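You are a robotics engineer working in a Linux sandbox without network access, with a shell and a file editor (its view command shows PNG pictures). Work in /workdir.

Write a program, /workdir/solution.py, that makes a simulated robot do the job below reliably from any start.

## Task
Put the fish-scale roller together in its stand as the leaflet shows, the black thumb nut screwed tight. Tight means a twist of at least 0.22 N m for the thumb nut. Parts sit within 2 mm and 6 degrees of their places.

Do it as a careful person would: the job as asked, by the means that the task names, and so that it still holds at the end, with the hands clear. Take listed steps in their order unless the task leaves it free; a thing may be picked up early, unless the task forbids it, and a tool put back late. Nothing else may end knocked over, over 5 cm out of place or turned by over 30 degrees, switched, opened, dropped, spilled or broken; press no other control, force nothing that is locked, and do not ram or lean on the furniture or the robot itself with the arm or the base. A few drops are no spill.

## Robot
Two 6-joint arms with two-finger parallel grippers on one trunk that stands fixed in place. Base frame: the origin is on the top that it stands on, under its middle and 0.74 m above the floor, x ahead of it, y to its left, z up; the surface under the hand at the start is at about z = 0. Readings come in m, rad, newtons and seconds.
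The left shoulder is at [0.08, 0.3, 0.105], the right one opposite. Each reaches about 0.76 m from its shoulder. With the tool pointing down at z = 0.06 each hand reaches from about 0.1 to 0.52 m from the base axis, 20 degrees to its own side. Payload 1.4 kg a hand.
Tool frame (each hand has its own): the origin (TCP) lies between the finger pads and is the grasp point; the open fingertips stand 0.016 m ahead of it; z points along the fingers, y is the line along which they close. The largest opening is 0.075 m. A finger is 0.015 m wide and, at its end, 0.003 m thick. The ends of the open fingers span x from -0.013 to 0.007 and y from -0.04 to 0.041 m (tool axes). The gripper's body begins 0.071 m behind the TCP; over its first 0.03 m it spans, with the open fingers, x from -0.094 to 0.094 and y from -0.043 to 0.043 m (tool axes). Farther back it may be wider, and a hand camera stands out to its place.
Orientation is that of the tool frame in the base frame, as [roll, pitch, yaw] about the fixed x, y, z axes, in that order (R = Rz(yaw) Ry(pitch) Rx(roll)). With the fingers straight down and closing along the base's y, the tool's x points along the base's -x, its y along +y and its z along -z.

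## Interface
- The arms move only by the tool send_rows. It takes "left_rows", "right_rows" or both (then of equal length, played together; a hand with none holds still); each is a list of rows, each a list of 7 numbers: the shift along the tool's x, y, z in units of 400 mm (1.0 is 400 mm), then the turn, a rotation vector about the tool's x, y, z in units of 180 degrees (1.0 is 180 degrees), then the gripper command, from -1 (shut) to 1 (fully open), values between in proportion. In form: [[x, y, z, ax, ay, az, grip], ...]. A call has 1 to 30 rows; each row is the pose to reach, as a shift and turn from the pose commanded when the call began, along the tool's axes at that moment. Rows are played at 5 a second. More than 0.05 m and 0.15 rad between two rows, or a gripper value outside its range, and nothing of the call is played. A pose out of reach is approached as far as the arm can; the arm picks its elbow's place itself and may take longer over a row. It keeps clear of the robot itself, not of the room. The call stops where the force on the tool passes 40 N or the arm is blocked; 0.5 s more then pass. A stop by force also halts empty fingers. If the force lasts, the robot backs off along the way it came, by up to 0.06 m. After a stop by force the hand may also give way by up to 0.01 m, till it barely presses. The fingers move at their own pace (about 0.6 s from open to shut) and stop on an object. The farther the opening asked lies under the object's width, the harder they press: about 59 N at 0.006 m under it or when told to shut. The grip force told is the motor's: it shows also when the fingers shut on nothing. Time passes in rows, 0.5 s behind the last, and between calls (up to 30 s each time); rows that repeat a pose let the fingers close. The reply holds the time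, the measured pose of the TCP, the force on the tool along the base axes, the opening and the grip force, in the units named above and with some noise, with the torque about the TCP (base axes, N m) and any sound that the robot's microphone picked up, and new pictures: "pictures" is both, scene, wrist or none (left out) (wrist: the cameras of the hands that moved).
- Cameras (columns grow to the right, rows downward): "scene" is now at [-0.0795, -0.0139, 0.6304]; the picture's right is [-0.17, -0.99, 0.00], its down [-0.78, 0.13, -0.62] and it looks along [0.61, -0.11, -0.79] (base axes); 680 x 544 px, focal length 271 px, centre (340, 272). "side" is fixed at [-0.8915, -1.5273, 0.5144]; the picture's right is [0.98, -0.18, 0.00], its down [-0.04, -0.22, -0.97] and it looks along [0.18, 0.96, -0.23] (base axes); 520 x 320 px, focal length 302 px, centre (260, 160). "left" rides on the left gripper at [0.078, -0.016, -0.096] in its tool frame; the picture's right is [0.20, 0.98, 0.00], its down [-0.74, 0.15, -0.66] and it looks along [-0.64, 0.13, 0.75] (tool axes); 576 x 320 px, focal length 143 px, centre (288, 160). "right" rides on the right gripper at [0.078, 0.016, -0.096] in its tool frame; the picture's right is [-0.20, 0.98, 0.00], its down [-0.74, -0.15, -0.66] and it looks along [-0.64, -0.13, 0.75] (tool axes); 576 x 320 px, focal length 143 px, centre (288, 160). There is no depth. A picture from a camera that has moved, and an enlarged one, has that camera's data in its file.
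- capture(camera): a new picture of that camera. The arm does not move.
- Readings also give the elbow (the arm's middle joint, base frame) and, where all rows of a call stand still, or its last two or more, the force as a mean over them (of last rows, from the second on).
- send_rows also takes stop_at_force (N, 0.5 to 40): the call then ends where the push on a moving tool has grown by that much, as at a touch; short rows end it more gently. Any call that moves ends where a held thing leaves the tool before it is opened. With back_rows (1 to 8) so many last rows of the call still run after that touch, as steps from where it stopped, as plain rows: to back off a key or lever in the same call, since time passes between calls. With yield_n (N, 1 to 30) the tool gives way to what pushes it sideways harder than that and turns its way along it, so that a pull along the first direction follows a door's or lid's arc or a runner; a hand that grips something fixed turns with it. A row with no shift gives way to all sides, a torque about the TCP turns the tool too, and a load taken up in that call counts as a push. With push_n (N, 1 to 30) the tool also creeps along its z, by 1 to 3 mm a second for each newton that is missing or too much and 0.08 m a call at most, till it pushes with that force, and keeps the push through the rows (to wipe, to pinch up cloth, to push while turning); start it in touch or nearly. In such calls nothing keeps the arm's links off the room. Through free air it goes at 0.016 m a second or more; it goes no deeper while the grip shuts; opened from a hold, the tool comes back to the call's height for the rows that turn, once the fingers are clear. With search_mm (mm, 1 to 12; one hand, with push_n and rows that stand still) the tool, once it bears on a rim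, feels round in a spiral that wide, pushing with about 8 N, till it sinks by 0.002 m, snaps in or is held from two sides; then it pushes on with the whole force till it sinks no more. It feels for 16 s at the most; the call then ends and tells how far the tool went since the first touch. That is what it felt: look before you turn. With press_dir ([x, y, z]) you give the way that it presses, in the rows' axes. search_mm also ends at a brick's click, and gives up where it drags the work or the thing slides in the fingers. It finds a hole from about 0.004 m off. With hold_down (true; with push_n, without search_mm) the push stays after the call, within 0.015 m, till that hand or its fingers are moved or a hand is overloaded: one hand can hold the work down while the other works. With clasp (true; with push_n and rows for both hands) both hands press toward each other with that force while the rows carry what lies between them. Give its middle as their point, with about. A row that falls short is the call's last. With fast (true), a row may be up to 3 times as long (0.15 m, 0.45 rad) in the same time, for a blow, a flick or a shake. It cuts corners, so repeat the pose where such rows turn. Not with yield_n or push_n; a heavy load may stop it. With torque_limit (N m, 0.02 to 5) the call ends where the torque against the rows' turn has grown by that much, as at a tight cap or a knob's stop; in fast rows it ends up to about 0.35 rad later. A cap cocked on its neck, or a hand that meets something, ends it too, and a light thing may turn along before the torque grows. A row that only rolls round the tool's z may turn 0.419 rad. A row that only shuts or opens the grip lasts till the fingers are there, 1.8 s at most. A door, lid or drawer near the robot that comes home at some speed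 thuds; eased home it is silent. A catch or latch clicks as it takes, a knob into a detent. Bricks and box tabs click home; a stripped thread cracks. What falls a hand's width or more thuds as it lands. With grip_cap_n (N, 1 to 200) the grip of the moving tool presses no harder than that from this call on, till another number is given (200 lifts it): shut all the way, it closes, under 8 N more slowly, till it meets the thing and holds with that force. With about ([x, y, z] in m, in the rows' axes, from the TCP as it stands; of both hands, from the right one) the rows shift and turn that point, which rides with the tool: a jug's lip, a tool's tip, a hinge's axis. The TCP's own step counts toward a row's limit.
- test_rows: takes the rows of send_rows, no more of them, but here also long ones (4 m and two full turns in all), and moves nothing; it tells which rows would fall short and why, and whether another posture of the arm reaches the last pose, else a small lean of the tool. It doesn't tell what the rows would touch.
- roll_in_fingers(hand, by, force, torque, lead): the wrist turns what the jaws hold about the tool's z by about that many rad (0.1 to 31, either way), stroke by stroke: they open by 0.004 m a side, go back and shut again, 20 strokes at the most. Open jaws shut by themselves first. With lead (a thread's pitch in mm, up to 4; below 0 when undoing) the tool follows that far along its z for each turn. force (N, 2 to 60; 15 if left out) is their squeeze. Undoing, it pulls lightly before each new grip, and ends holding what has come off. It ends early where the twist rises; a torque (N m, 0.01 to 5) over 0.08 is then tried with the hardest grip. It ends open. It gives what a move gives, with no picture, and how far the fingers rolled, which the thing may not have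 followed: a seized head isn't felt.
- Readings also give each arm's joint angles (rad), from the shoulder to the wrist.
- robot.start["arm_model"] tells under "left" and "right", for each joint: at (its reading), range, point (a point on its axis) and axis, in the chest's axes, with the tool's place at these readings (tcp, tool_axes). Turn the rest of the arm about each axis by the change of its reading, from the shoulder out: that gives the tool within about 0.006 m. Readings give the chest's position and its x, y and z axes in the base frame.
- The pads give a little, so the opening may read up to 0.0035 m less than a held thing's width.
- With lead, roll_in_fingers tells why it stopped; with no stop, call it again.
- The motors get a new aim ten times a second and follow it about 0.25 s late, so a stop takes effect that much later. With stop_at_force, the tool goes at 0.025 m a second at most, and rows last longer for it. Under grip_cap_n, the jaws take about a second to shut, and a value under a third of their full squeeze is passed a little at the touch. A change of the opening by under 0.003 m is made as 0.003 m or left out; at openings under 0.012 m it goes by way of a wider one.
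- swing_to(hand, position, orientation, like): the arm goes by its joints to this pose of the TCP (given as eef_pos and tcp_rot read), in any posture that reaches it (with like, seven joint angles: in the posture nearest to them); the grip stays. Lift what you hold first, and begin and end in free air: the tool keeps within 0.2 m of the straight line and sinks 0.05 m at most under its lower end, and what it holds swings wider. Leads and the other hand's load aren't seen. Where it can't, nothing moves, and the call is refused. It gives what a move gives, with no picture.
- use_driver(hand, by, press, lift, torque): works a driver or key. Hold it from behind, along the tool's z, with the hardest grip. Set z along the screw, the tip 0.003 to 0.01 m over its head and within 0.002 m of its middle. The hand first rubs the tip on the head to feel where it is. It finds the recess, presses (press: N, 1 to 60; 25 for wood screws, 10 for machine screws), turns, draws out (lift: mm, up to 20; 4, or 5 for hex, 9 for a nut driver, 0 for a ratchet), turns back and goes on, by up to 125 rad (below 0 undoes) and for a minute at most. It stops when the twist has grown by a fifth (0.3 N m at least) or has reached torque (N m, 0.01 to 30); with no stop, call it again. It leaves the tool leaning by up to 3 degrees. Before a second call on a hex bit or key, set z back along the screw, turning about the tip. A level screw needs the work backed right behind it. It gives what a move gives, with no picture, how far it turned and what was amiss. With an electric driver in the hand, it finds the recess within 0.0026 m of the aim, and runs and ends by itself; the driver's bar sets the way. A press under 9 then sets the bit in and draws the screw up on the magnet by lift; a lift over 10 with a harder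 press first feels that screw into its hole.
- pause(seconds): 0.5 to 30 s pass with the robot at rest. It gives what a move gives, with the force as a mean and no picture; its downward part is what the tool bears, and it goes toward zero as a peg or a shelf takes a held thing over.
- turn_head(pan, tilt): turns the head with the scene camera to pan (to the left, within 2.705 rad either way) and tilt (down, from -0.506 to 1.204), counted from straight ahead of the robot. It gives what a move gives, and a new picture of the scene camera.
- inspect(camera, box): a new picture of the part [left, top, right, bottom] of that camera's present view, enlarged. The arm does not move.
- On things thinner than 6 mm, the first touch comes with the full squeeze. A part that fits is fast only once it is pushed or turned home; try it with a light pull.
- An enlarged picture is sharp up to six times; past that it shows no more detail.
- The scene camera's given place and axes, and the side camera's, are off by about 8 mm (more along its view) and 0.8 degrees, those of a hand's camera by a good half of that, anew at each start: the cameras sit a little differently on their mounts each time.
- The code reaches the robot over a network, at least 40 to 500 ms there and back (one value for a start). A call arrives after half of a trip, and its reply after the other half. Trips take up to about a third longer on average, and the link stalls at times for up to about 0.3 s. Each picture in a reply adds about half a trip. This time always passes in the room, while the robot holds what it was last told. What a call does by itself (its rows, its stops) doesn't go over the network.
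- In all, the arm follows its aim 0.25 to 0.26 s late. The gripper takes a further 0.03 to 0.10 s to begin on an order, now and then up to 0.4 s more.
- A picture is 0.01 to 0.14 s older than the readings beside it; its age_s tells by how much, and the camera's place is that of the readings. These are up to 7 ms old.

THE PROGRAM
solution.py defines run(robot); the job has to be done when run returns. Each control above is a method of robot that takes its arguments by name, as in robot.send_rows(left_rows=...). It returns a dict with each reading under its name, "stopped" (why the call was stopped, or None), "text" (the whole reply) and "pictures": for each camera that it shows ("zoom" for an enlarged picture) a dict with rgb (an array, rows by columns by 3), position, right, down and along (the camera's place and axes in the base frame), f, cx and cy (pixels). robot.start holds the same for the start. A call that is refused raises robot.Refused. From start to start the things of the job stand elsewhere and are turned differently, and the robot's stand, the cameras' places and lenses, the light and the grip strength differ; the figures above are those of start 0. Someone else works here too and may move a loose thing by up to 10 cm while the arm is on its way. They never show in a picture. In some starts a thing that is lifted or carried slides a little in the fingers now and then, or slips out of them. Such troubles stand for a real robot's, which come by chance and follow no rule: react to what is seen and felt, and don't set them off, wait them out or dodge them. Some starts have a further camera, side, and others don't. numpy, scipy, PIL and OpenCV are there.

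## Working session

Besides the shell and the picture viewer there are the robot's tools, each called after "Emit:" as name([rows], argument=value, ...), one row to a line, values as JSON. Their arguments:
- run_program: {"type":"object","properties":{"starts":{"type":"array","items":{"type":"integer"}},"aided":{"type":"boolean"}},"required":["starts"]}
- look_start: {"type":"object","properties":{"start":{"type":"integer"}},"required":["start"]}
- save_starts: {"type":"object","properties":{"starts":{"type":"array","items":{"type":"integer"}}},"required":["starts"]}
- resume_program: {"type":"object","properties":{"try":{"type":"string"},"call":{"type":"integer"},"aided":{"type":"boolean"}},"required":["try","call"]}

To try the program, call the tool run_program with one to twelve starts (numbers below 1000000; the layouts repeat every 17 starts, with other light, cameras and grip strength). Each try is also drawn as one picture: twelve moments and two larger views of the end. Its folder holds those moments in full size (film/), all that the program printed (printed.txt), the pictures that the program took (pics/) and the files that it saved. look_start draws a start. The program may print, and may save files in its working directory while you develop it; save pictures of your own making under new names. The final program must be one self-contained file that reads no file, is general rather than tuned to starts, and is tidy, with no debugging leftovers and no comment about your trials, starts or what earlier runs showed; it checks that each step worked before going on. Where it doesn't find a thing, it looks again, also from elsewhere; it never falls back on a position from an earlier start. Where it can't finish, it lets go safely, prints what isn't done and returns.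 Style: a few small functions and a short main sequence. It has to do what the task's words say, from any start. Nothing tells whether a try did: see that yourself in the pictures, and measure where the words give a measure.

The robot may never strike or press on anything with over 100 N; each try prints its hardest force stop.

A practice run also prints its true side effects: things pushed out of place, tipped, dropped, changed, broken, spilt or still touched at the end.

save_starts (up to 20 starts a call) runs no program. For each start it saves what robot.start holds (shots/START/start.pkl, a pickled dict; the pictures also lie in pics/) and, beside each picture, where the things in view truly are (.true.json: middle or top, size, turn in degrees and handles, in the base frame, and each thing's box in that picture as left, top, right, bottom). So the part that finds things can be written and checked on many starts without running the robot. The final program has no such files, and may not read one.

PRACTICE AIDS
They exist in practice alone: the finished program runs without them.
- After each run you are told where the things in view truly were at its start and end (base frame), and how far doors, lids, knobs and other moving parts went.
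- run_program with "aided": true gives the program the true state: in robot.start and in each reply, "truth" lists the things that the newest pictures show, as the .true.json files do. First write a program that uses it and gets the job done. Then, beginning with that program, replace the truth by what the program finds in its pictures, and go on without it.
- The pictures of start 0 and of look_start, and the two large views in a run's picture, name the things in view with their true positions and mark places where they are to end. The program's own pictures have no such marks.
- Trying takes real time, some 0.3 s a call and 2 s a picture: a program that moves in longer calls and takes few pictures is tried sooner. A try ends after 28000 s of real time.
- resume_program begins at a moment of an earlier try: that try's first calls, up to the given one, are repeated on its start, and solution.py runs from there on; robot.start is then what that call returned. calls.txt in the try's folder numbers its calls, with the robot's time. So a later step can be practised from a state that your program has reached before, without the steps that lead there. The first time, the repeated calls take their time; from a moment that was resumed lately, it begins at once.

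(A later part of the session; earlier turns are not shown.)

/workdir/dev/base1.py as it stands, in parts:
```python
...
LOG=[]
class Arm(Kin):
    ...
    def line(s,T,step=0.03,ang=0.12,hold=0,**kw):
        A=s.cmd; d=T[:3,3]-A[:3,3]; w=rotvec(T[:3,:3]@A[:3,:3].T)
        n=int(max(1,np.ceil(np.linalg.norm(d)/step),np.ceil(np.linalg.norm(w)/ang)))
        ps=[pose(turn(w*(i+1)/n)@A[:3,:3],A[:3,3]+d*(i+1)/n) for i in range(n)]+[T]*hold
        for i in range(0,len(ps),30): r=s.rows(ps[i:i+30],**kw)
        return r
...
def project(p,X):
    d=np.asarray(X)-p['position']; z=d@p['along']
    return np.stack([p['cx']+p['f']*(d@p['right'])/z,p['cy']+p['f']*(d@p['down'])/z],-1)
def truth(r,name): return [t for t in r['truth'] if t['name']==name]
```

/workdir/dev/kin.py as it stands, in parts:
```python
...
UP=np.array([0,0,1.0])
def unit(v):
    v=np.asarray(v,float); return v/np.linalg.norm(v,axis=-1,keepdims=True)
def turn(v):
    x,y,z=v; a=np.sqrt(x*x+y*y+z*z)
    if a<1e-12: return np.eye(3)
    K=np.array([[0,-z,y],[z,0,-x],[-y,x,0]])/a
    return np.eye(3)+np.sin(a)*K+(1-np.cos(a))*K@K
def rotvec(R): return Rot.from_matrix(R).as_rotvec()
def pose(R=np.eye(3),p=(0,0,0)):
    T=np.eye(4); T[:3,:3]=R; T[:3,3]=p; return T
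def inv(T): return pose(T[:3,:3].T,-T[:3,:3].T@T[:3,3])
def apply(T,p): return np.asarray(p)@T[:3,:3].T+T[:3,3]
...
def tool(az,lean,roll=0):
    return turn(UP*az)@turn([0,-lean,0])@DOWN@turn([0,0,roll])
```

```bash
cd /workdir/runs/003_start0; head -24 printed.txt; grep -E "^(swing|hold|step|move)" printed.txt | sed -e 's/gap.*None//' -e 's/M \[[^]]*\]//' | head -64; python3 - <<'EOF'
import pickle, numpy as np
from PIL import Image
L=pickle.load(open('log.pkl','rb'))
print([ (l['zoom']['rgb'].shape, l['zoom']['f']) for l in L][:3])
ims=[l['zoom']['rgb'] for l in L if l['tag']=='fing']
Image.fromarray(np.vstack([np.hstack(ims[:2]),np.hstack(ims[2:])])).save('/workdir/pics/a.png')
ims=[L[0]['full']['rgb'],L[0]['zoom']['rgb'],L[2]['full']['rgb'],L[2]['zoom']['rgb']]
Image.fromarray(np.vstack([np.hstack(ims[:2]),np.hstack(ims[2:])])).save('/workdir/pics/b.png')
EOF
```

```text
t: 1.2
left_eef_pos: [0.3122, 0.2196, 0.1439]
left_tcp_rot: [-3.137, 0.29, 2.843]
left_contact_force: [3.6, -0.2, 3.3]
left_ft_torque: [-0.04, 0.06, -0.02]
left_finger_gap: 0.075
left_grasp_force: 0.0
left_joint angles: [0.305, -0.126, 0.0, 1.859, 1.119, 1.567, 0.007]
left_elbow: [0.0469, 0.3039, 0.367]
right_eef_pos: [0.3964, -0.2951, 0.1237]
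right_tcp_rot: [3.135, -0.021, -3.138]
right_contact_force: [0.2, -0.1, 0.3]
right_ft_torque: [0.0, -0.01, 0.02]
right_finger_gap: 0.075
right_grasp_force: 0.1
right_joint angles: [0.01, 0.447, 0.0, 1.286, 1.429, 1.564, 0.007]
right_elbow: [0.1939, -0.299, 0.343]
chest position: [0.0, 0.0002, 0.105]
chest axes: [[1.0, 0.0, 0.0], [0.0, 1.0, 0.0], [0.0, 0.0, 1.0]]
head pan, tilt: [-0.171, 0.906]
swing t 1.2 dp [ 1.2 -0.4 -1.1] dr [-0.07  0.62  0.49] F [ 3.6 -0.2  3.3] M [-0.04  0.06 -0.02] gap 0.0750 gf 0.0 None
t: 2.5
left_eef_pos: [0.312, 0.2194, 0.1444]
left_tcp_rot: [-3.135, 0.291, 2.843]
swing t 1.2 dp [ 1.2 -0.4 -1.1] dr [-0.07  0.62  0.49] F [ 3.6 -0.2  3.3]  
hold t 2.5 dp [ 1.  -0.6 -0.6] dr [-0.19  0.6   0.46] F [ 4.3 -0.1  1.6]  
step 0 1 t 3.6 dp [ 1.5 -0.5 -0.6] dr [-0.17  0.47  0.42] F [ 2.7 -0.5  1.2]   [ 0.305 -0.127  1.859  1.119  1.567  0.005]
step 0 1 t 4.4 dp [ 1.5 -0.7 -0.6] dr [-0.17  0.47  0.42] F [2.  0.9 1.2]   [ 0.307 -0.127  1.859  1.119  1.567  0.005]
step 0 1 t 5.2 dp [ 1.6 -0.5 -0.7] dr [-0.17  0.47  0.25] F [ 0.5 -0.1 -0.2]   [ 0.305 -0.127  1.859  1.117  1.567  0.003]
step 0 1 t 5.9 dp [ 1.7 -0.3 -0.8] dr [-0.17  0.47  0.25] F [-1.3 -0.5 -0.5]   [ 0.304 -0.127  1.859  1.117  1.566  0.002]
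step 0 1 t 6.7 dp [ 1.7 -0.4 -0.8] dr [-0.17  0.47  0.19] F [-3.2  1.1 -1.6]   [ 0.305 -0.127  1.859  1.117  1.567  0.002]
step 0 1 t 7.5 dp [ 1.9  0.  -1. ] dr [-0.17  0.47  0.25] F [-2.2  0.  -0.6]   [ 0.304 -0.127  1.859  1.117  1.566  0.002]
step 0 1 t 8.3 dp [ 2.3  0.  -1.5] dr [-0.07  0.62  0.21] F [-2.4  0.3 -2.4]   [ 0.304 -0.122  1.857  1.117  1.566  0.   ]
step 0 1 t 9.1 dp [ 3.7  0.  -2.1] dr [-0.02  0.61  0.22] F [-4.   0.5 -3.4]   [ 0.302 -0.119  1.855  1.115  1.566 -0.002]
step 0 -1 t 9.9 dp [ 3.5 -0.4 -2. ] dr [-0.02  0.61  0.22] F [-1.8  0.6 -1.6]   [ 0.304 -0.119  1.855  1.115  1.566 -0.002]
step 0 -1 t 10.6 dp [ 3.4 -0.4 -2. ] dr [-0.02  0.61  0.22] F [-0.1  0.5 -1.3]   [ 0.304 -0.119  1.855  1.115  1.566 -0.002]
step 0 -1 t 11.4 dp [ 3.5 -0.3 -1.9] dr [-0.02  0.61  0.22] F [ 0.2  0.  -0.4]   [ 0.302 -0.119  1.855  1.115  1.566 -0.002]
step 0 -1 t 12.2 dp [ 3.5 -0.5 -1.8] dr [-0.02  0.61  0.22] F [1.5 0.2 0.7]   [ 0.304 -0.119  1.855  1.115  1.566 -0.002]
step 0 -1 t 13.0 dp [ 3.3 -0.5 -1.7] dr [-0.01  0.61  0.11] F [ 2.9 -0.4  1.3]   [ 0.304 -0.119  1.855  1.115  1.566 -0.002]
step 0 -1 t 13.8 dp [ 3. -1. -1.] dr [-0.07  0.44 -0.01] F [2.2 0.1 0.6]   [ 0.307 -0.122  1.855  1.115  1.567  0.   ]
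step 0 -1 t 14.6 dp [ 2.7 -0.7 -0.4] dr [-0.14  0.22  0.11] F [ 3.  -0.6  2.6]   [ 0.305 -0.127  1.857  1.115  1.567  0.   ]
step 0 -1 t 15.3 dp [ 1.5 -0.6 -0.3] dr [-0.14  0.22  0.05] F [ 4.4 -0.5  1.3]   [ 0.307 -0.131  1.861  1.115  1.567  0.   ]
step 0 -1 t 16.1 dp [ 1.5 -0.6 -0.3] dr [-0.14  0.22  0.05] F [2.5 0.1 0.6]   [ 0.307 -0.131  1.861  1.115  1.567  0.   ]
step 0 -1 t 16.9 dp [ 0.7 -0.5 -0.2] dr [-0.15  0.17 -0.01] F [2.7 0.6 0.7]   [ 0.307 -0.136  1.864  1.115  1.567  0.   ]
step 1 1 t 17.7 dp [ 0.8 -0.1 -0.1] dr [-0.15  0.17  0.11] F [ 2.2 -0.3 -0.4]   [ 0.305 -0.136  1.864  1.115  1.566  0.   ]
step 1 1 t 18.5 dp [ 0.   0.7 -0. ] dr [-0.15  0.17  0.11] F [ 2.4 -0.5  2.5]   [ 0.304 -0.14   1.868  1.115  1.566 -0.002]
step 1 1 t 19.3 dp [ 0.2  1.1 -0. ] dr [-0.15  0.17  0.22] F [ 1.9 -0.9  1.5]   [ 0.302 -0.14   1.868  1.115  1.566 -0.002]
step 1 1 t 20.1 dp [-0.5  2.1  0.1] dr [-0.19  0.06  0.11] F [ 3.1 -2.   1.9]   [ 0.3   -0.143  1.869  1.115  1.566 -0.005]
step 1 1 t 20.9 dp [-0.1  2.9  0.1] dr [-0.08  0.03  0.14] F [ 3.  -1.   1.4]   [ 0.297 -0.143  1.869  1.115  1.566 -0.009]
step 1 1 t 21.6 dp [-0.1  2.9  0.1] dr [-0.08  0.03  0.14] F [ 1.2 -1.2  1.2]   [ 0.297 -0.143  1.869  1.115  1.566 -0.009]
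step 1 1 t 22.4 dp [ 0.5  5.2 -0. ] dr [-0.02  0.01  0.16] F [ 2.9 -1.2  1. ]   [ 0.29  -0.143  1.869  1.115  1.566 -0.016]
step 1 1 t 23.2 dp [0.2 6.4 0.2] dr [ 0.03 -0.01  0.06] F [ 4.7 -2.   2.1]   [ 0.284 -0.147  1.871  1.117  1.566 -0.021]
step 1 -1 t 24.0 dp [0.2 6.3 0.1] dr [ 0.14 -0.04  0.1 ] F [ 2.1 -1.   1.6]   [ 0.286 -0.147  1.871  1.117  1.566 -0.019]
step 1 -1 t 24.8 dp [0.2 6.3 0.1] dr [ 0.14 -0.04  0.1 ] F [ 2.4 -1.4  1.3]   [ 0.286 -0.147  1.871  1.117  1.566 -0.019]
step 1 -1 t 25.6 dp [0.  5.4 0.2] dr [ 0.14 -0.04  0.04] F [ 1.9 -0.6  1.9]   [ 0.29  -0.147  1.871  1.117  1.566 -0.019]
step 1 -1 t 26.4 dp [-0.2  5.   0.2] dr [ 0.14 -0.04  0.04] F [2.1 0.9 0.4]   [ 0.291 -0.147  1.871  1.117  1.567 -0.017]
step 1 -1 t 27.1 dp [-0.6  3.5  0.3] dr [-0.03  0.01 -0.13] F [1.6 0.6 0.9]   [ 0.295 -0.147  1.871  1.117  1.566 -0.014]
step 1 -1 t 27.9 dp [-0.9  2.2  0.1] dr [-0.08  0.03 -0.14] F [2.7 0.4 0.6]   [ 0.3   -0.147  1.871  1.115  1.566 -0.009]
step 1 -1 t 28.7 dp [-1.1  1.2  0.1] dr [-0.08  0.03 -0.14] F [1.3 0.4 1.4]   [ 0.304 -0.147  1.871  1.117  1.567 -0.005]
step 1 -1 t 29.5 dp [-1.4  0.1  0.1] dr [-0.19  0.06 -0.18] F [0.7 0.9 0.7]   [ 0.307 -0.147  1.871  1.117  1.567 -0.003]
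step 1 -1 t 30.3 dp [-1.8 -0.5  0.2] dr [-0.19  0.06 -0.18] F [-0.1  1.1  0. ]   [ 0.311 -0.147  1.871  1.115  1.567  0.   ]
step 1 -1 t 31.1 dp [-1.8 -1.3  0.2] dr [-0.19  0.06 -0.18] F [ 0.5  1.2 -1.3]   [ 0.314 -0.147  1.871  1.115  1.567  0.003]
step 2 1 t 31.9 dp [-1.8 -1.3  0.3] dr [-0.19  0.06 -0.18] F [-1.6  0.6 -1.2]   [ 0.314 -0.147  1.871  1.117  1.567  0.003]
step 2 1 t 32.6 dp [-2.2 -1.2  0.3] dr [-0.17  0.11 -0.18] F [-0.3  0.2 -1.2]   [ 0.314 -0.147  1.871  1.117  1.567  0.003]
step 2 1 t 33.4 dp [-3.3 -2.   0.5] dr [-0.14  0.22 -0.18] F [-4.   1.1 -4. ]   [ 0.318 -0.145  1.869  1.121  1.569  0.007]
step 2 1 t 34.2 dp [-3.1 -2.2  1.7] dr [-0.14  0.22 -0.18] F [-1.2  1.1 -2.1]   [ 0.318 -0.145  1.864  1.126  1.569  0.007]
step 2 1 t 35.0 dp [-3.1 -2.2  2.1] dr [-0.14  0.22 -0.18] F [-2.4  1.5 -1.7]   [ 0.318 -0.145  1.862  1.127  1.569  0.007]
step 2 1 t 35.8 dp [-3.3 -2.1  4. ] dr [-0.14  0.22 -0.18] F [-1.1  1.6 -2.5]   [ 0.318 -0.145  1.855  1.134  1.569  0.007]
step 2 1 t 36.6 dp [-3.4 -1.8  5.2] dr [-0.15  0.17 -0.18] F [-1.7  1.5 -2.7]   [ 0.318 -0.145  1.852  1.138  1.569  0.007]
step 2 1 t 37.3 dp [-2.6 -1.8  6.3] dr [-0.19  0.06 -0.18] F [-3.   0.8 -2.3]   [ 0.318 -0.145  1.847  1.14   1.569  0.007]
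step 2 -1 t 38.1 dp [-2.7 -1.9  6.3] dr [-0.19  0.06 -0.18] F [-2.   0.6 -1.6]   [ 0.318 -0.145  1.847  1.14   1.569  0.007]
step 2 -1 t 38.9 dp [-2.7 -1.9  6.3] dr [-0.19  0.06 -0.18] F [-1.4  0.8 -0.4]   [ 0.318 -0.145  1.847  1.14   1.569  0.007]
step 2 -1 t 39.7 dp [-2.7 -1.9  6.3] dr [-0.19  0.06 -0.18] F [-0.2  1.1 -0.6]   [ 0.318 -0.145  1.847  1.14   1.569  0.007]
step 2 -1 t 40.5 dp [-2.4 -2.   6.3] dr [-0.22 -0.05 -0.18] F [-0.9  0.5  0.7]   [ 0.318 -0.145  1.847  1.138  1.569  0.007]
step 2 -1 t 41.3 dp [-1.6 -2.5  6.3] dr [-0.29 -0.27 -0.18] F [0.5 1.1 0.1]   [ 0.318 -0.145  1.847  1.136  1.569  0.007]
step 2 -1 t 42.1 dp [-2.7 -2.2  4.8] dr [-0.29  0.09 -0.21] F [ 1.9 -0.4  2. ]   [ 0.318 -0.147  1.854  1.133  1.569  0.007]
step 2 -1 t 42.9 dp [-2.2 -2.7  4. ] dr [-0.33 -0.02 -0.21] F [ 1.1 -0.1  1.1]   [ 0.318 -0.145  1.857  1.129  1.569  0.007]
step 2 -1 t 43.6 dp [-2.1 -2.6  3. ] dr [-0.33 -0.02 -0.21] F [1.4 0.4 1.9]   [ 0.318 -0.147  1.861  1.124  1.569  0.007]
step 2 -1 t 44.4 dp [-2.2 -2.6  2.1] dr [-0.22 -0.05 -0.18] F [1.4 0.4 3.9]   [ 0.318 -0.147  1.864  1.121  1.569  0.007]
step 2 -1 t 45.2 dp [-2.1 -2.6  0.6] dr [-0.22 -0.05 -0.06] F [2.2 0.2 2.1]   [ 0.318 -0.147  1.871  1.115  1.569  0.007]
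move 0 0 0.08 0 0 t 46.4 dp [-2.  -1.   0.9] dr [-0.37 -0.3   0.05] F [-6.4  0.5 -4.2]  
move 0 0.8 0.08 0 0 t 48.6 dp [ 0.9  0.  -1.1] dr [0.06 0.39 0.4 ] F [ 4.9 -1.3  2.2]  
move 0 -0.8 0.08 0 0 t 52.4 dp [ 0.4 -0.7 -0.4] dr [ 0.05  0.35 -0.68] F [-1.6 -0.2 -1.4]  
move 0.3 0 0.08 0 0 t 54.8 dp [ 1.   1.  -0.2] dr [0.46 0.46 0.78] F [ 3.  -0.9  2.3]  
move 0.6 0 0.1 0 0 t 56.2 dp [-0.1  1.4  0.8] dr [0.37 0.61 0.69] F [ 3.7 -2.2  2.9]  
move 0.3 0 0.17 0 0 t 57.6 dp [-1.   0.7  0.3] dr [-0.04 -0.41  0.2 ] F [-4.1  2.5 -4.5]  
move 0.3 0 0.17 0.06 0 t 58.9 dp [-1.3 -0.7  1.1] dr [ 0.26 -0.38 -0.  ] F [-6.8  0.2 -6.5]  
move 0.3 0 0.17 -0.04 0.05 t 60.5 dp [4.3 0.2 2.8] dr [ 0.27 -0.33 -0.  ] F [ 2.7 -2.7  3. ]  
[((320, 576, 3), 371.9), ((320, 576, 3), 365.3), ((320, 576, 3), 362.0)]
```

View /workdir/pics/a.png

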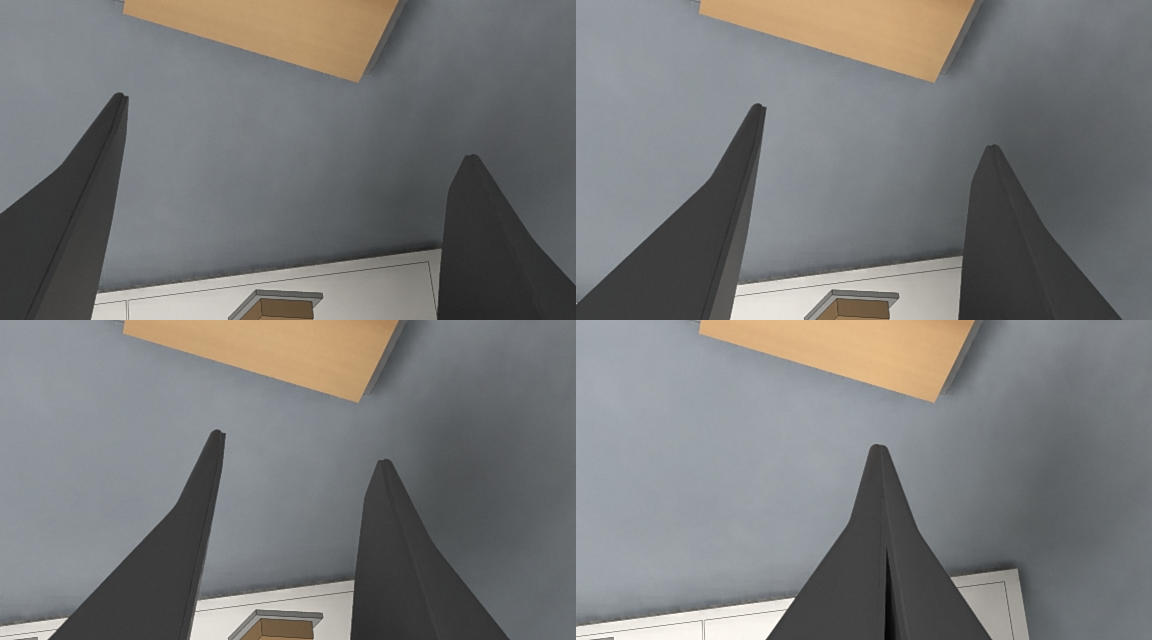

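View /workdir/pics/b.png

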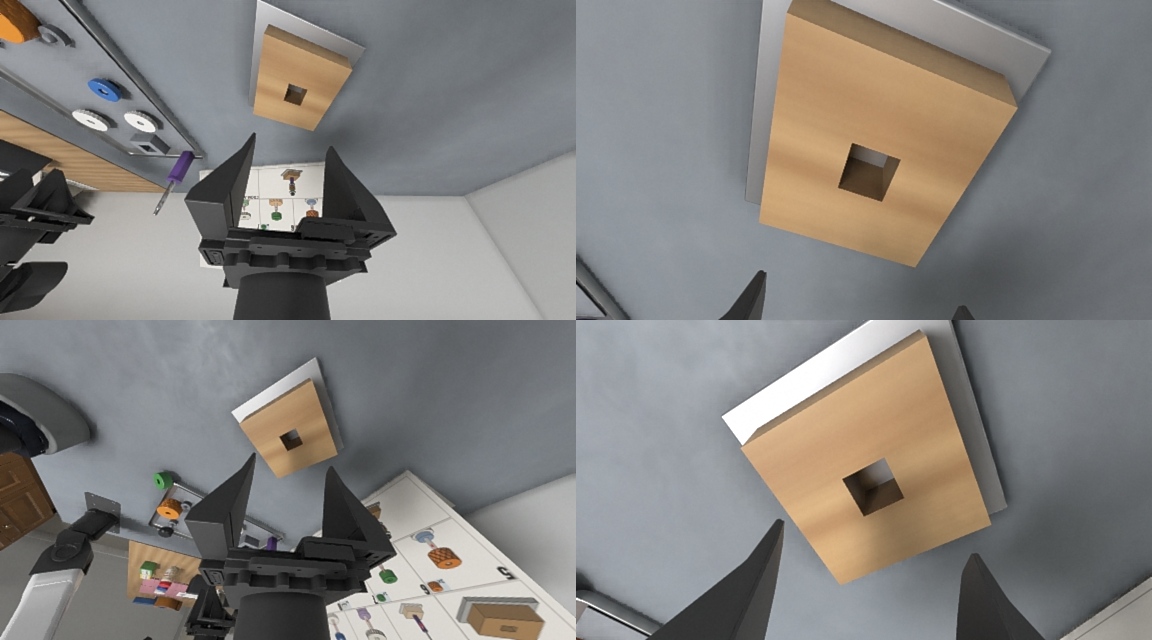

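```bash
cd /workdir/dev; cat > quad.py <<'EOF'
import cv2, numpy as np
from kin import *
from scipy.ndimage import map_coordinates
def camT(p):
    R=Rot.from_matrix(np.array([p['right'],p['down'],p['along']]).T).as_matrix()
    return pose(R,p['position'])
def refine_line(img,a,b,r=3,sig=0.8):
    a=np.array(a,float);b=np.array(b,float)
    for it in range(2):
        t=np.linspace(0.1,0.9,40)[:,None]; P=a+(b-a)*t; d=unit(b-a); n=np.array([-d[1],d[0]])
        k=np.arange(-r,r+.01,0.25); Q=P[:,None]+k[None,:,None]*n
        ok=(Q[...,0].min(1)>1)&(Q[...,1].min(1)>1)&(Q[...,0].max(1)<img.shape[1]-2)&(Q[...,1].max(1)<img.shape[0]-2)
        if ok.sum()<5: return None
        Q=Q[ok];P=P[ok]
        pr=np.stack([map_coordinates(img[...,c],[Q[...,1],Q[...,0]],order=1) for c in range(img.shape[2])],-1)
        g=np.linalg.norm(np.gradient(pr,axis=1),axis=-1)
        g=np.maximum(g-0.5*g.max(1,keepdims=True),0)
        off=(g*k).sum(1)/np.maximum(g.sum(1),1e-9); E=P+off[:,None]*n
        vx,vy,x0,y0=cv2.fitLine(E.astype(np.float32),cv2.DIST_HUBER,0.3,0.01,0.01).ravel()
        v=np.array([vx,vy]);o=np.array([x0,y0])
        a=o+v*((a-o)@v); b=o+v*((b-o)@v)
    return a,b,E
EOF
cat > t2.py <<'EOF'
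from quad import *
import pickle,sys
from scipy.optimize import least_squares
np.set_printoptions(precision=2,suppress=True,linewidth=170)
run=sys.argv[1]; st=int(run.split('start')[1])
L=[l for l in pickle.load(open(f'../runs/{run}/log.pkl','rb')) if l['tag']!='fing']
s=pickle.load(open(f'../shots/{st}/start.pkl','rb'))
import json
t=[o for o in json.load(open(f'../shots/{st}/pics/000_scene.true.json'))['things'] if o['name']=='roller stand'][0]
S=pose(turn(UP*np.radians(t['yaw'])),[*t['centre'][:2],0.045])
sq=np.array([[1,1,0],[-1,1,0],[-1,-1,0],[1,-1,0.]])
out=[];tiles=[]
for l in L:
    p=l['zoom']; rgb=p['rgb']; lab=cv2.cvtColor(rgb,cv2.COLOR_RGB2LAB)
    m=((lab[...,2]>145)&(lab[...,1]>128)&(lab[...,0]>140)).astype(np.uint8)
    m=cv2.morphologyEx(m,cv2.MORPH_OPEN,np.ones((3,3)))
    cs,h=cv2.findContours(m,cv2.RETR_CCOMP,cv2.CHAIN_APPROX_NONE)
    c=max(cs,key=cv2.contourArea); hull=cv2.convexHull(c)
    q=cv2.approxPolyN(hull,4)[0].astype(float)
    C=camT(p); K=np.array([[p['f'],0,p['cx']-0.5],[0,p['f'],p['cy']-0.5],[0,0,1]])
    def proj(T,X):
        Y=apply(T,X); return Y[...,:2]/Y[...,2:]*p['f']+K[:2,2]
    T=inv(C)@S; uv=proj(T,sq*0.05); uv+=q.mean(0)-uv.mean(0)
    q=q[[np.argmin(np.linalg.norm(q-u,axis=1)) for u in uv]]
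    ok,rv,tv=cv2.solvePnP(sq*0.05,q,K,None,rotvec(T[:3,:3]),T[:3,3].copy(),True)
    T=pose(turn(rv.ravel()),tv.ravel()); hw=0.0115
    img=cv2.GaussianBlur(rgb.astype(np.float32),(0,0),0.7)
    for r in (5,3,2):
        lines=[]
        for w in (0,1):
            uv=proj(T,sq*(hw if w else 0.05))
            for i in range(4):
                e=refine_line(img,uv[i],uv[(i+1)%4],r)
                if e: lines.append((w,i,e[2]))
        def res(x):
            TT=T@pose(turn(x[:3]),x[3:6]); R=[]
            for w,i,E in lines:
                uv=proj(TT,sq*(x[6] if w else 0.05)); a,b=uv[i],uv[(i+1)%4]; d=unit(b-a)
                R.append((E-a)@[-d[1],d[0]])
            return np.concatenate(R)
        o=least_squares(res,np.r_[np.zeros(6),hw],loss='cauchy',f_scale=0.3,x_scale=0.01); x=o.x
        T=T@pose(turn(x[:3]),x[3:6]); hw=x[6]
    Ct=S@inv(T)
    M=inv(l['T'])@C
    Tt=Ct@inv(M)
    print(l['q'],'hole %.2f'%(hw*2000),'rms %.2f'%np.median(abs(o.fun)),'dcam',(Ct[:3,3]-C[:3,3])*1000,'dtcp',(Tt[:3,3]-l['T'][:3,3])*1000,'drot',np.degrees(rotvec(Ct[:3,:3]@C[:3,:3].T)))
    out.append(dict(q=l['q'],C=C,Ct=Ct,T=l['T'],cmd=l['cmd'],F=l['F'],M=l['M'],rms=np.median(abs(o.fun))))
print(M)
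pickle.dump(out,open(f'fit_{run}.pkl','wb'))
EOF
python3 t2.py 003_start0
```

```text
[ 0.3  -0.13  1.86  1.12  1.57  0.01] hole 24.90 rms 0.05 dcam [-5.15  0.32  6.88] dtcp [-7.16 -0.69  4.22] drot [ 0.17  1.47 -0.69]
[0.31 0.12 1.69 1.32 1.57 0.  ] hole 24.89 rms 0.06 dcam [-1.82 -1.47  9.53] dtcp [-4.11 -2.97  7.84] drot [-0.26  1.28 -0.79]
[ 0.41  0.1   1.73  1.32  1.57 -0.69] hole 24.88 rms 0.06 dcam [-3.04  3.52  8.08] dtcp [-5.83  3.17  6.92] drot [-0.    1.38 -0.42]
[0.21 0.1  1.73 1.32 1.57 0.69] hole 24.89 rms 0.04 dcam [ 1.24 -3.64  9.39] dtcp [-0.37 -4.9   7.74] drot [-0.21  1.39 -0.87]
[ 0.31 -0.13  1.94  1.04  1.58  0.01] hole 24.85 rms 0.05 dcam [-5.18  0.45  6.79] dtcp [-7.11 -0.3   4.18] drot [ 0.3   1.43 -0.63]
[ 0.31 -0.41  2.13  0.83  1.58  0.01] hole 24.87 rms 0.05 dcam [-7.96  1.28  2.34] dtcp [-9.19 -0.26 -0.65] drot [ 0.55  1.36 -0.93]
[ 0.31 -0.09  1.54  1.39  1.57  0.  ] hole 24.94 rms 0.06 dcam [-5.39 -0.39  7.2 ] dtcp [-7.28 -1.44  4.63] drot [ 0.25  1.38 -0.75]
[ 0.26  0.13  1.31  1.4   1.56 -0.05] hole 22.93 rms 0.92 dcam [-164.66   26.56  -87.21] dtcp [-147.15   12.77  -10.7 ] drot [ -1.36 -37.29  -6.41]
[ 0.14 -0.25  1.66  1.43  1.52 -0.17] hole 24.86 rms 0.06 dcam [-5.25 -1.78  6.55] dtcp [-7.08 -3.73  4.28] drot [-0.19  1.29 -0.96]
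[ 0.48 -0.01  1.47  1.4   1.61  0.16] hole 24.96 rms 0.06 dcam [-5.51  0.92  6.93] dtcp [-7.56  0.25  4.16] drot [ 0.63  1.46 -0.82]
[ 0.31 -0.11  1.71  1.25  1.58  0.  ] hole 24.91 rms 0.07 dcam [-5.34 -0.38  6.71] dtcp [-7.43 -1.9   4.02] drot [ 0.23  1.47 -1.01]
[ 0.28 -0.12  1.73  1.24  1.57 -0.03] hole 24.92 rms 0.06 dcam [-5.6  -1.1   6.86] dtcp [-7.62 -2.54  4.26] drot [ 0.22  1.42 -0.96]
[ 0.3  -0.12  1.73  1.24  1.57 -0.01] hole 24.92 rms 0.05 dcam [-5.33  0.6   6.7 ] dtcp [-7.36 -0.59  4.05] drot [ 0.15  1.46 -0.77]
[ 0.3  -0.09  1.71  1.24  1.57 -0.01] hole 24.92 rms 0.06 dcam [-5.85 -0.5   7.02] dtcp [-7.92 -2.02  4.44] drot [ 0.16  1.44 -0.97]
[ 0.3  -0.11  1.72  1.24  1.57 -0.01] hole 24.92 rms 0.06 dcam [-5.2   0.14  6.83] dtcp [-7.23 -0.96  4.14] drot [ 0.21  1.47 -0.76]
[ 0.31 -0.12  1.77  1.21  1.57 -0.01] hole 24.89 rms 0.07 dcam [-4.76  1.05  6.63] dtcp [-6.85 -0.27  3.95] drot [ 0.08  1.5  -0.8 ]
[ 0.31 -0.12  1.75  1.23  1.57 -0.01] hole 24.91 rms 0.06 dcam [-5.21  0.59  6.86] dtcp [-7.25 -0.6   4.28] drot [ 0.12  1.44 -0.77]
[ 0.3   0.31  1.62  1.4   1.57 -0.01] hole 24.87 rms 0.08 dcam [ 1.39 -2.1  10.45] dtcp [-0.82 -2.9   9.28] drot [-0.21  1.14 -0.39]
[ 0.47  0.01  1.82  1.32  1.58 -1.32] hole 19.88 rms 0.71 dcam [-179.96  -69.72  -52.55] dtcp [-85.71 -34.11 -27.31] drot [ 22.96 -58.94  -2.58]
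[0.15 0.   1.82 1.32 1.57 1.33] hole 24.88 rms 0.08 dcam [ 3.29 -3.44  7.62] dtcp [ 2.48 -4.04  7.02] drot [-0.23  1.23 -0.92]
[0.3  0.07 1.51 1.47 1.57 0.01] hole 24.92 rms 0.06 dcam [-2.67 -1.25  9.1 ] dtcp [-5.08 -2.03  6.82] drot [ 0.05  1.49 -0.56]
[[ 0.2  -0.74 -0.64  0.08]
 [ 0.98  0.15  0.13 -0.02]
 [-0.   -0.66  0.75 -0.1 ]
 [ 0.    0.    0.    1.  ]]
```

```bash
cd /workdir/dev; cat >> base1.py <<'EOF'
def camof(A,start):
    p=start['pictures'][A.side]
    T0=pose(Rot.from_euler('xyz',start[A.side+'_tcp_rot']).as_matrix(),start[A.side+'_eef_pos'])
    M=inv(T0)@pose(np.array([p['right'],p['down'],p['along']]).T,p['position'])
    C=A.T@M
    return dict(position=C[:3,3],right=C[:3,0],down=C[:3,1],along=C[:3,2],f=p['f'],cx=p['cx'],cy=p['cy'])
def zoomat(robot,cam,p,X,rad):
    W,H=p['cx']*2,p['cy']*2
    u,v=project(p,X); d=(np.array(X)-p['position'])@p['along']
    if d<0.02 or not(0<u<W and 0<v<H): return None
    h=min(H/2,max(H/12,rad*p['f']/d)); w=h*W/H
    u=np.clip(u,w,W-w); v=np.clip(v,h,H-h)
    return robot.inspect(camera=cam,box=[int(u-w),int(v-h),int(u+w),int(v+h)])['pictures']['zoom']
EOF
cat > e2.py <<'EOF'
def run(robot):
    L=Arm(robot,'left'); R=Arm(robot,'right')
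    tr=robot.start['truth']
    st=np.array(truth(robot.start,'roller stand')[0]['centre']); st[2]=0.045
    def snap(A,tag,X,rad):
        z=zoomat(robot,A.side,camof(A,robot.start),X,rad)
        if z is not None: LOG.append(dict(tag=tag,side=A.side,q=A.q,T=A.T,cmd=A.cmd,F=A.F,M=A.M,zoom=z,X=X,gap=A.gap,truth=A.r['truth']))
    def at(A,p,lean,roll=0,side=0):
        d=np.array(p)-A.pt[0]; az=np.arctan2(d[1],d[0])
        return pose(turn(UP*az)@turn([side,0,0])@tool(0,lean,roll),p)
    L.line(at(L,st+[0,0,0.1],0.3)); snap(L,'stand',st,0.1)
    for lean,roll,side,dz,dx,dy in [(0,0,0,0.08,0,0),(0,0.9,0,0.08,0,0),(0,-0.9,0,0.08,0,0),(0.8,0,0,0.06,-0.02,0),(0.8,0,0.5,0.08,0,0),(0.8,0,-0.5,0.08,0,0),(0.35,0,0,0.16,0,0),(0.35,0,0,0.16,0,0.015),(0.35,0,0,0.16,0,0),(0.35,0,0,0.13,0,0),(-0.3,0,0,0.04,-0.04,0),(0.1,0,0,0.13,0,0),(0.1,0.6,0,0.13,0,0),(0.1,-0.6,0,0.13,0,0)]:
        L.line(at(L,st+[dx,dy,dz],lean,roll,side)); snap(L,'stand',st,0.1)
    L.line(at(L,[0.2,0.45,0.15],0.3))
    R.line(at(R,[0.38,-0.3,0.22],0.5))
    for p,lean,roll in [([0.35,-0.1,0.22],0.5,0),([0.35,-0.1,0.22],0.5,-0.8),([0.25,0.0,0.22],0.5,0),([0.2,0.0,0.1],0.2,0),([0.2,-0.05,0.08],0,-0.5),([0.2,-0.05,0.08],0,0.5),([0.15,-0.12,0.08],0,0),([0.18,-0.2,0.08],0,-1.0),([0.15,-0.1,0.1],0.6,0),([0.2,-0.05,0.08],0.3,0)]:
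        R.line(at(R,p,lean,roll)); snap(R,'stand',st,0.09)
    for t in tr:
        if t['name'] in('stitch disc','narrow spacer','scale drum','wide spacer','thumb nut'):
            c=np.array(t['centre']); 
            R.line(at(R,[*R.T[:2,3],0.2],0.45)); R.line(at(R,[c[0],c[1],0.2],0.45))
            snap(R,t['name'],c,0.04)
    c=np.array(truth(robot.start,'roller handle')[0]['centre'])
    d=unit(np.r_[c[:2]-R.pt[0][:2],0])
    R.line(at(R,[*(c-0.06*d)[:2],0.2],0.9)); snap(R,'roller handle',c,0.11); snap(R,'tip',c+[0,0,0.07],0.03)
    R.line(at(R,[0.3,-0.3,0.2],0.45))
    R.line(at(R,[0.2,-0.47,0.2],0.45))
    p=robot.capture(camera='scene')['pictures']['scene']; LOG.append(dict(tag='scene',side='scene',zoom=p,truth=R.r['truth']))
    for t in tr:
        if t['name'] in('stitch disc','narrow spacer','scale drum','wide spacer','thumb nut','roller handle','roller stand','roller pan'):
            LOG.append(dict(tag=t['name'],side='scene',X=t['centre'],zoom=zoomat(robot,'scene',p,np.array(t['centre']),max(t['size'])*0.7)))
    pickle.dump(LOG,open('log.pkl','wb'))
EOF
cat kin.py base1.py e2.py > ../solution.py
```

```text
(no output)
```

Emit:
run_program(starts=[3,8,12,16], aided=true)

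```text
start 3: the program ran to its end; ended at 80 s after 85 calls; force stops 0; side effects: none; picture: runs/004_start3/film.png
truly, at the start (base frame, m): roller stand middle [0.221, 0.172, 0.023], turned -23.0 degrees; roller handle middle [0.566, 0.039, 0.016], turned 13.0 degrees; stitch disc middle [0.388, -0.12, 0.022], turned -77.0 degrees; narrow spacer middle [0.301, -0.032, 0.023], turned -77.0 degrees; scale drum middle [0.24, -0.245, 0.02], turned -5.0 degrees; wide spacer middle [0.293, -0.2, 0.02], turned 100.0 degrees; stitch disc middle [0.364, -0.017, 0.022], turned -77.0 degrees; thumb nut middle [0.131, -0.034, 0.01], turned -49.0 degrees; leaflet middle [0.58, 0.273, 0.133], turned -79.0 degrees; roller pan middle [0.358, -0.08, 0.016], turned -77.0 degrees; sprinkles jar middle [0.379, -0.568, 0.035], turned -82.0 degrees; pond cake middle [0.41, 0.25, -0.221], turned -77.0 degrees; garnish pan middle [0.482, -0.062, -0.247], turned -77.0 degrees
truly, at the end (base frame, m): roller stand middle [0.221, 0.172, 0.023], turned -23.0 degrees; roller handle middle [0.566, 0.039, 0.016], turned 13.0 degrees; stitch disc middle [0.388, -0.12, 0.022], turned -77.0 degrees; narrow spacer middle [0.301, -0.032, 0.023], turned -77.0 degrees; scale drum middle [0.24, -0.245, 0.02], turned -5.0 degrees; wide spacer middle [0.293, -0.2, 0.02], turned 100.0 degrees; stitch disc middle [0.364, -0.017, 0.022], turned -77.0 degrees; thumb nut middle [0.131, -0.034, 0.01], turned -49.0 degrees; sprinkles jar middle [0.379, -0.568, 0.035], turned -82.0 degrees; leaflet middle [0.58, 0.273, 0.133], turned -79.0 degrees

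start 8: the program ran to its end; ended at 90 s after 85 calls; force stops 0; side effects: none; picture: runs/004_start8/film.png
truly, at the start (base frame, m): roller stand middle [0.334, 0.237, 0.023], turned -152.0 degrees; roller handle middle [0.548, -0.076, 0.055], turned -99.0 degrees; stitch disc middle [0.365, -0.174, 0.022], turned -95.0 degrees; narrow spacer middle [0.309, -0.064, 0.023], turned -95.0 degrees; scale drum middle [0.189, -0.132, 0.027], turned 174.0 degrees; wide spacer middle [0.239, -0.223, 0.019], turned -151.0 degrees; stitch disc middle [0.374, -0.069, 0.022], turned -95.0 degrees; thumb nut middle [0.123, -0.094, 0.01], turned -64.0 degrees; roller pan middle [0.349, -0.127, 0.016], turned -95.0 degrees; sprinkles jar middle [0.194, -0.564, 0.035], turned -103.0 degrees; leaflet middle [0.685, 0.059, 0.133], turned -98.0 degrees; pond cake middle [0.521, 0.186, -0.221], turned -98.0 degrees; garnish pan middle [0.475, -0.13, -0.247], turned -98.0 degrees
truly, at the end (base frame, m): roller stand middle [0.334, 0.237, 0.023], turned -152.0 degrees; roller handle middle [0.548, -0.076, 0.055], turned -99.0 degrees; stitch disc middle [0.365, -0.174, 0.022], turned -95.0 degrees; narrow spacer middle [0.309, -0.064, 0.023], turned -95.0 degrees; scale drum middle [0.189, -0.132, 0.027], turned 174.0 degrees; wide spacer middle [0.239, -0.223, 0.019], turned -151.0 degrees; stitch disc middle [0.374, -0.069, 0.022], turned -95.0 degrees; thumb nut middle [0.123, -0.094, 0.01], turned -64.0 degrees; sprinkles jar middle [0.194, -0.564, 0.035], turned -103.0 degrees; roller pan middle [0.349, -0.127, 0.016], turned -95.0 degrees

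start 12: the program ran to its end; ended at 100 s after 85 calls; force stops 0; side effects: none; picture: runs/004_start12/film.png
truly, at the start (base frame, m): roller stand middle [0.236, 0.151, 0.023], turned 143.0 degrees; roller handle middle [0.474, -0.135, 0.09], turned -168.0 degrees; stitch disc middle [0.387, -0.118, 0.022], turned -77.0 degrees; narrow spacer middle [0.3, -0.03, 0.023], turned -77.0 degrees; scale drum middle [0.194, -0.16, 0.021], turned 172.0 degrees; wide spacer middle [0.299, -0.171, 0.016], turned 10.0 degrees; stitch disc middle [0.364, -0.016, 0.022], turned -77.0 degrees; thumb nut middle [0.116, -0.077, 0.01], turned -142.0 degrees; leaflet middle [0.561, 0.307, 0.133], turned -78.0 degrees; roller pan middle [0.358, -0.079, 0.016], turned -77.0 degrees; sprinkles jar middle [0.375, -0.567, 0.035], turned -82.0 degrees
truly, at the end (base frame, m): roller stand middle [0.236, 0.151, 0.023], turned 143.0 degrees; roller handle middle [0.474, -0.135, 0.09], turned -168.0 degrees; stitch disc middle [0.387, -0.118, 0.022], turned -77.0 degrees; narrow spacer middle [0.3, -0.03, 0.023], turned -77.0 degrees; scale drum middle [0.194, -0.16, 0.021], turned 172.0 degrees; wide spacer middle [0.299, -0.171, 0.016], turned 10.0 degrees; stitch disc middle [0.364, -0.016, 0.022], turned -77.0 degrees; thumb nut middle [0.116, -0.077, 0.01], turned -142.0 degrees; sprinkles jar middle [0.375, -0.567, 0.035], turned -82.0 degrees; leaflet middle [0.561, 0.307, 0.133], turned -78.0 degrees; roller pan middle [0.358, -0.079, 0.016], turned -77.0 degrees

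start 16: the program ran to its end; ended at 80 s after 85 calls; force stops 0; side effects: none; picture: runs/004_start16/film.png
truly, at the start (base frame, m): roller stand middle [0.241, 0.12, 0.023], turned 55.0 degrees; roller handle middle [0.503, -0.119, 0.016], turned -4.0 degrees; stitch disc middle [0.297, -0.183, 0.022], turned -94.0 degrees; narrow spacer middle [0.239, -0.074, 0.023], turned -94.0 degrees; scale drum middle [0.078, -0.106, 0.013], turned 179.0 degrees; wide spacer middle [0.231, -0.13, 0.016], turned 113.0 degrees; stitch disc middle [0.304, -0.078, 0.022], turned -94.0 degrees; thumb nut middle [0.111, -0.037, 0.014], turned -30.0 degrees; roller pan middle [0.28, -0.137, 0.016], turned -94.0 degrees; leaflet middle [0.583, 0.113, 0.133], turned -93.0 degrees; sprinkles jar middle [0.157, -0.622, 0.035], turned -99.0 degrees
truly, at the end (base frame, m): roller stand middle [0.241, 0.12, 0.023], turned 55.0 degrees; roller handle middle [0.503, -0.119, 0.016], turned -4.0 degrees; stitch disc middle [0.297, -0.183, 0.022], turned -94.0 degrees; narrow spacer middle [0.239, -0.074, 0.023], turned -94.0 degrees; scale drum middle [0.078, -0.106, 0.013], turned 179.0 degrees; wide spacer middle [0.231, -0.13, 0.016], turned 113.0 degrees; stitch disc middle [0.304, -0.078, 0.022], turned -94.0 degrees; thumb nut middle [0.111, -0.037, 0.014], turned -30.0 degrees; sprinkles jar middle [0.157, -0.622, 0.035], turned -99.0 degrees; roller pan middle [0.28, -0.137, 0.016], turned -94.0 degrees
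```

```bash
ls /workdir/runs
```

```text
002_start0
003_start0
004_start12
004_start16
004_start3
004_start8
```

```bash
cd /workdir; python3 - <<'EOF'
import pickle, numpy as np, cv2
from PIL import Image
rows=[]
for s in (3,8,12,16):
    L=pickle.load(open(f'runs/004_start{s}/log.pkl','rb'))
    ims=[l['zoom']['rgb'][:,128:448] for l in L if l['side']=='right' and l['tag'] in('narrow spacer','scale drum','wide spacer','thumb nut')]+[l['zoom']['rgb'][:,128:448] for l in L if l['side']=='right' and l['tag'] in('stitch disc',)][:1]
    rows.append(np.hstack(ims))
Image.fromarray(np.vstack(rows)).save('pics/a.png')
rows=[]
for s in (3,8,12):
    L=pickle.load(open(f'runs/004_start{s}/log.pkl','rb'))
    a=[l['zoom']['rgb'] for l in L if l['side']=='right' and l['tag'] in('roller handle','tip')]
    b=[l['zoom']['rgb'] for l in L if l['side']=='scene' and l['tag'] in('roller handle',)]
    rows.append(np.hstack(a+[cv2.resize(b[0],(400,320),interpolation=cv2.INTER_AREA)]))
Image.fromarray(np.vstack(rows)).save('pics/b.png')
EOF
```

```text
(no output)
```

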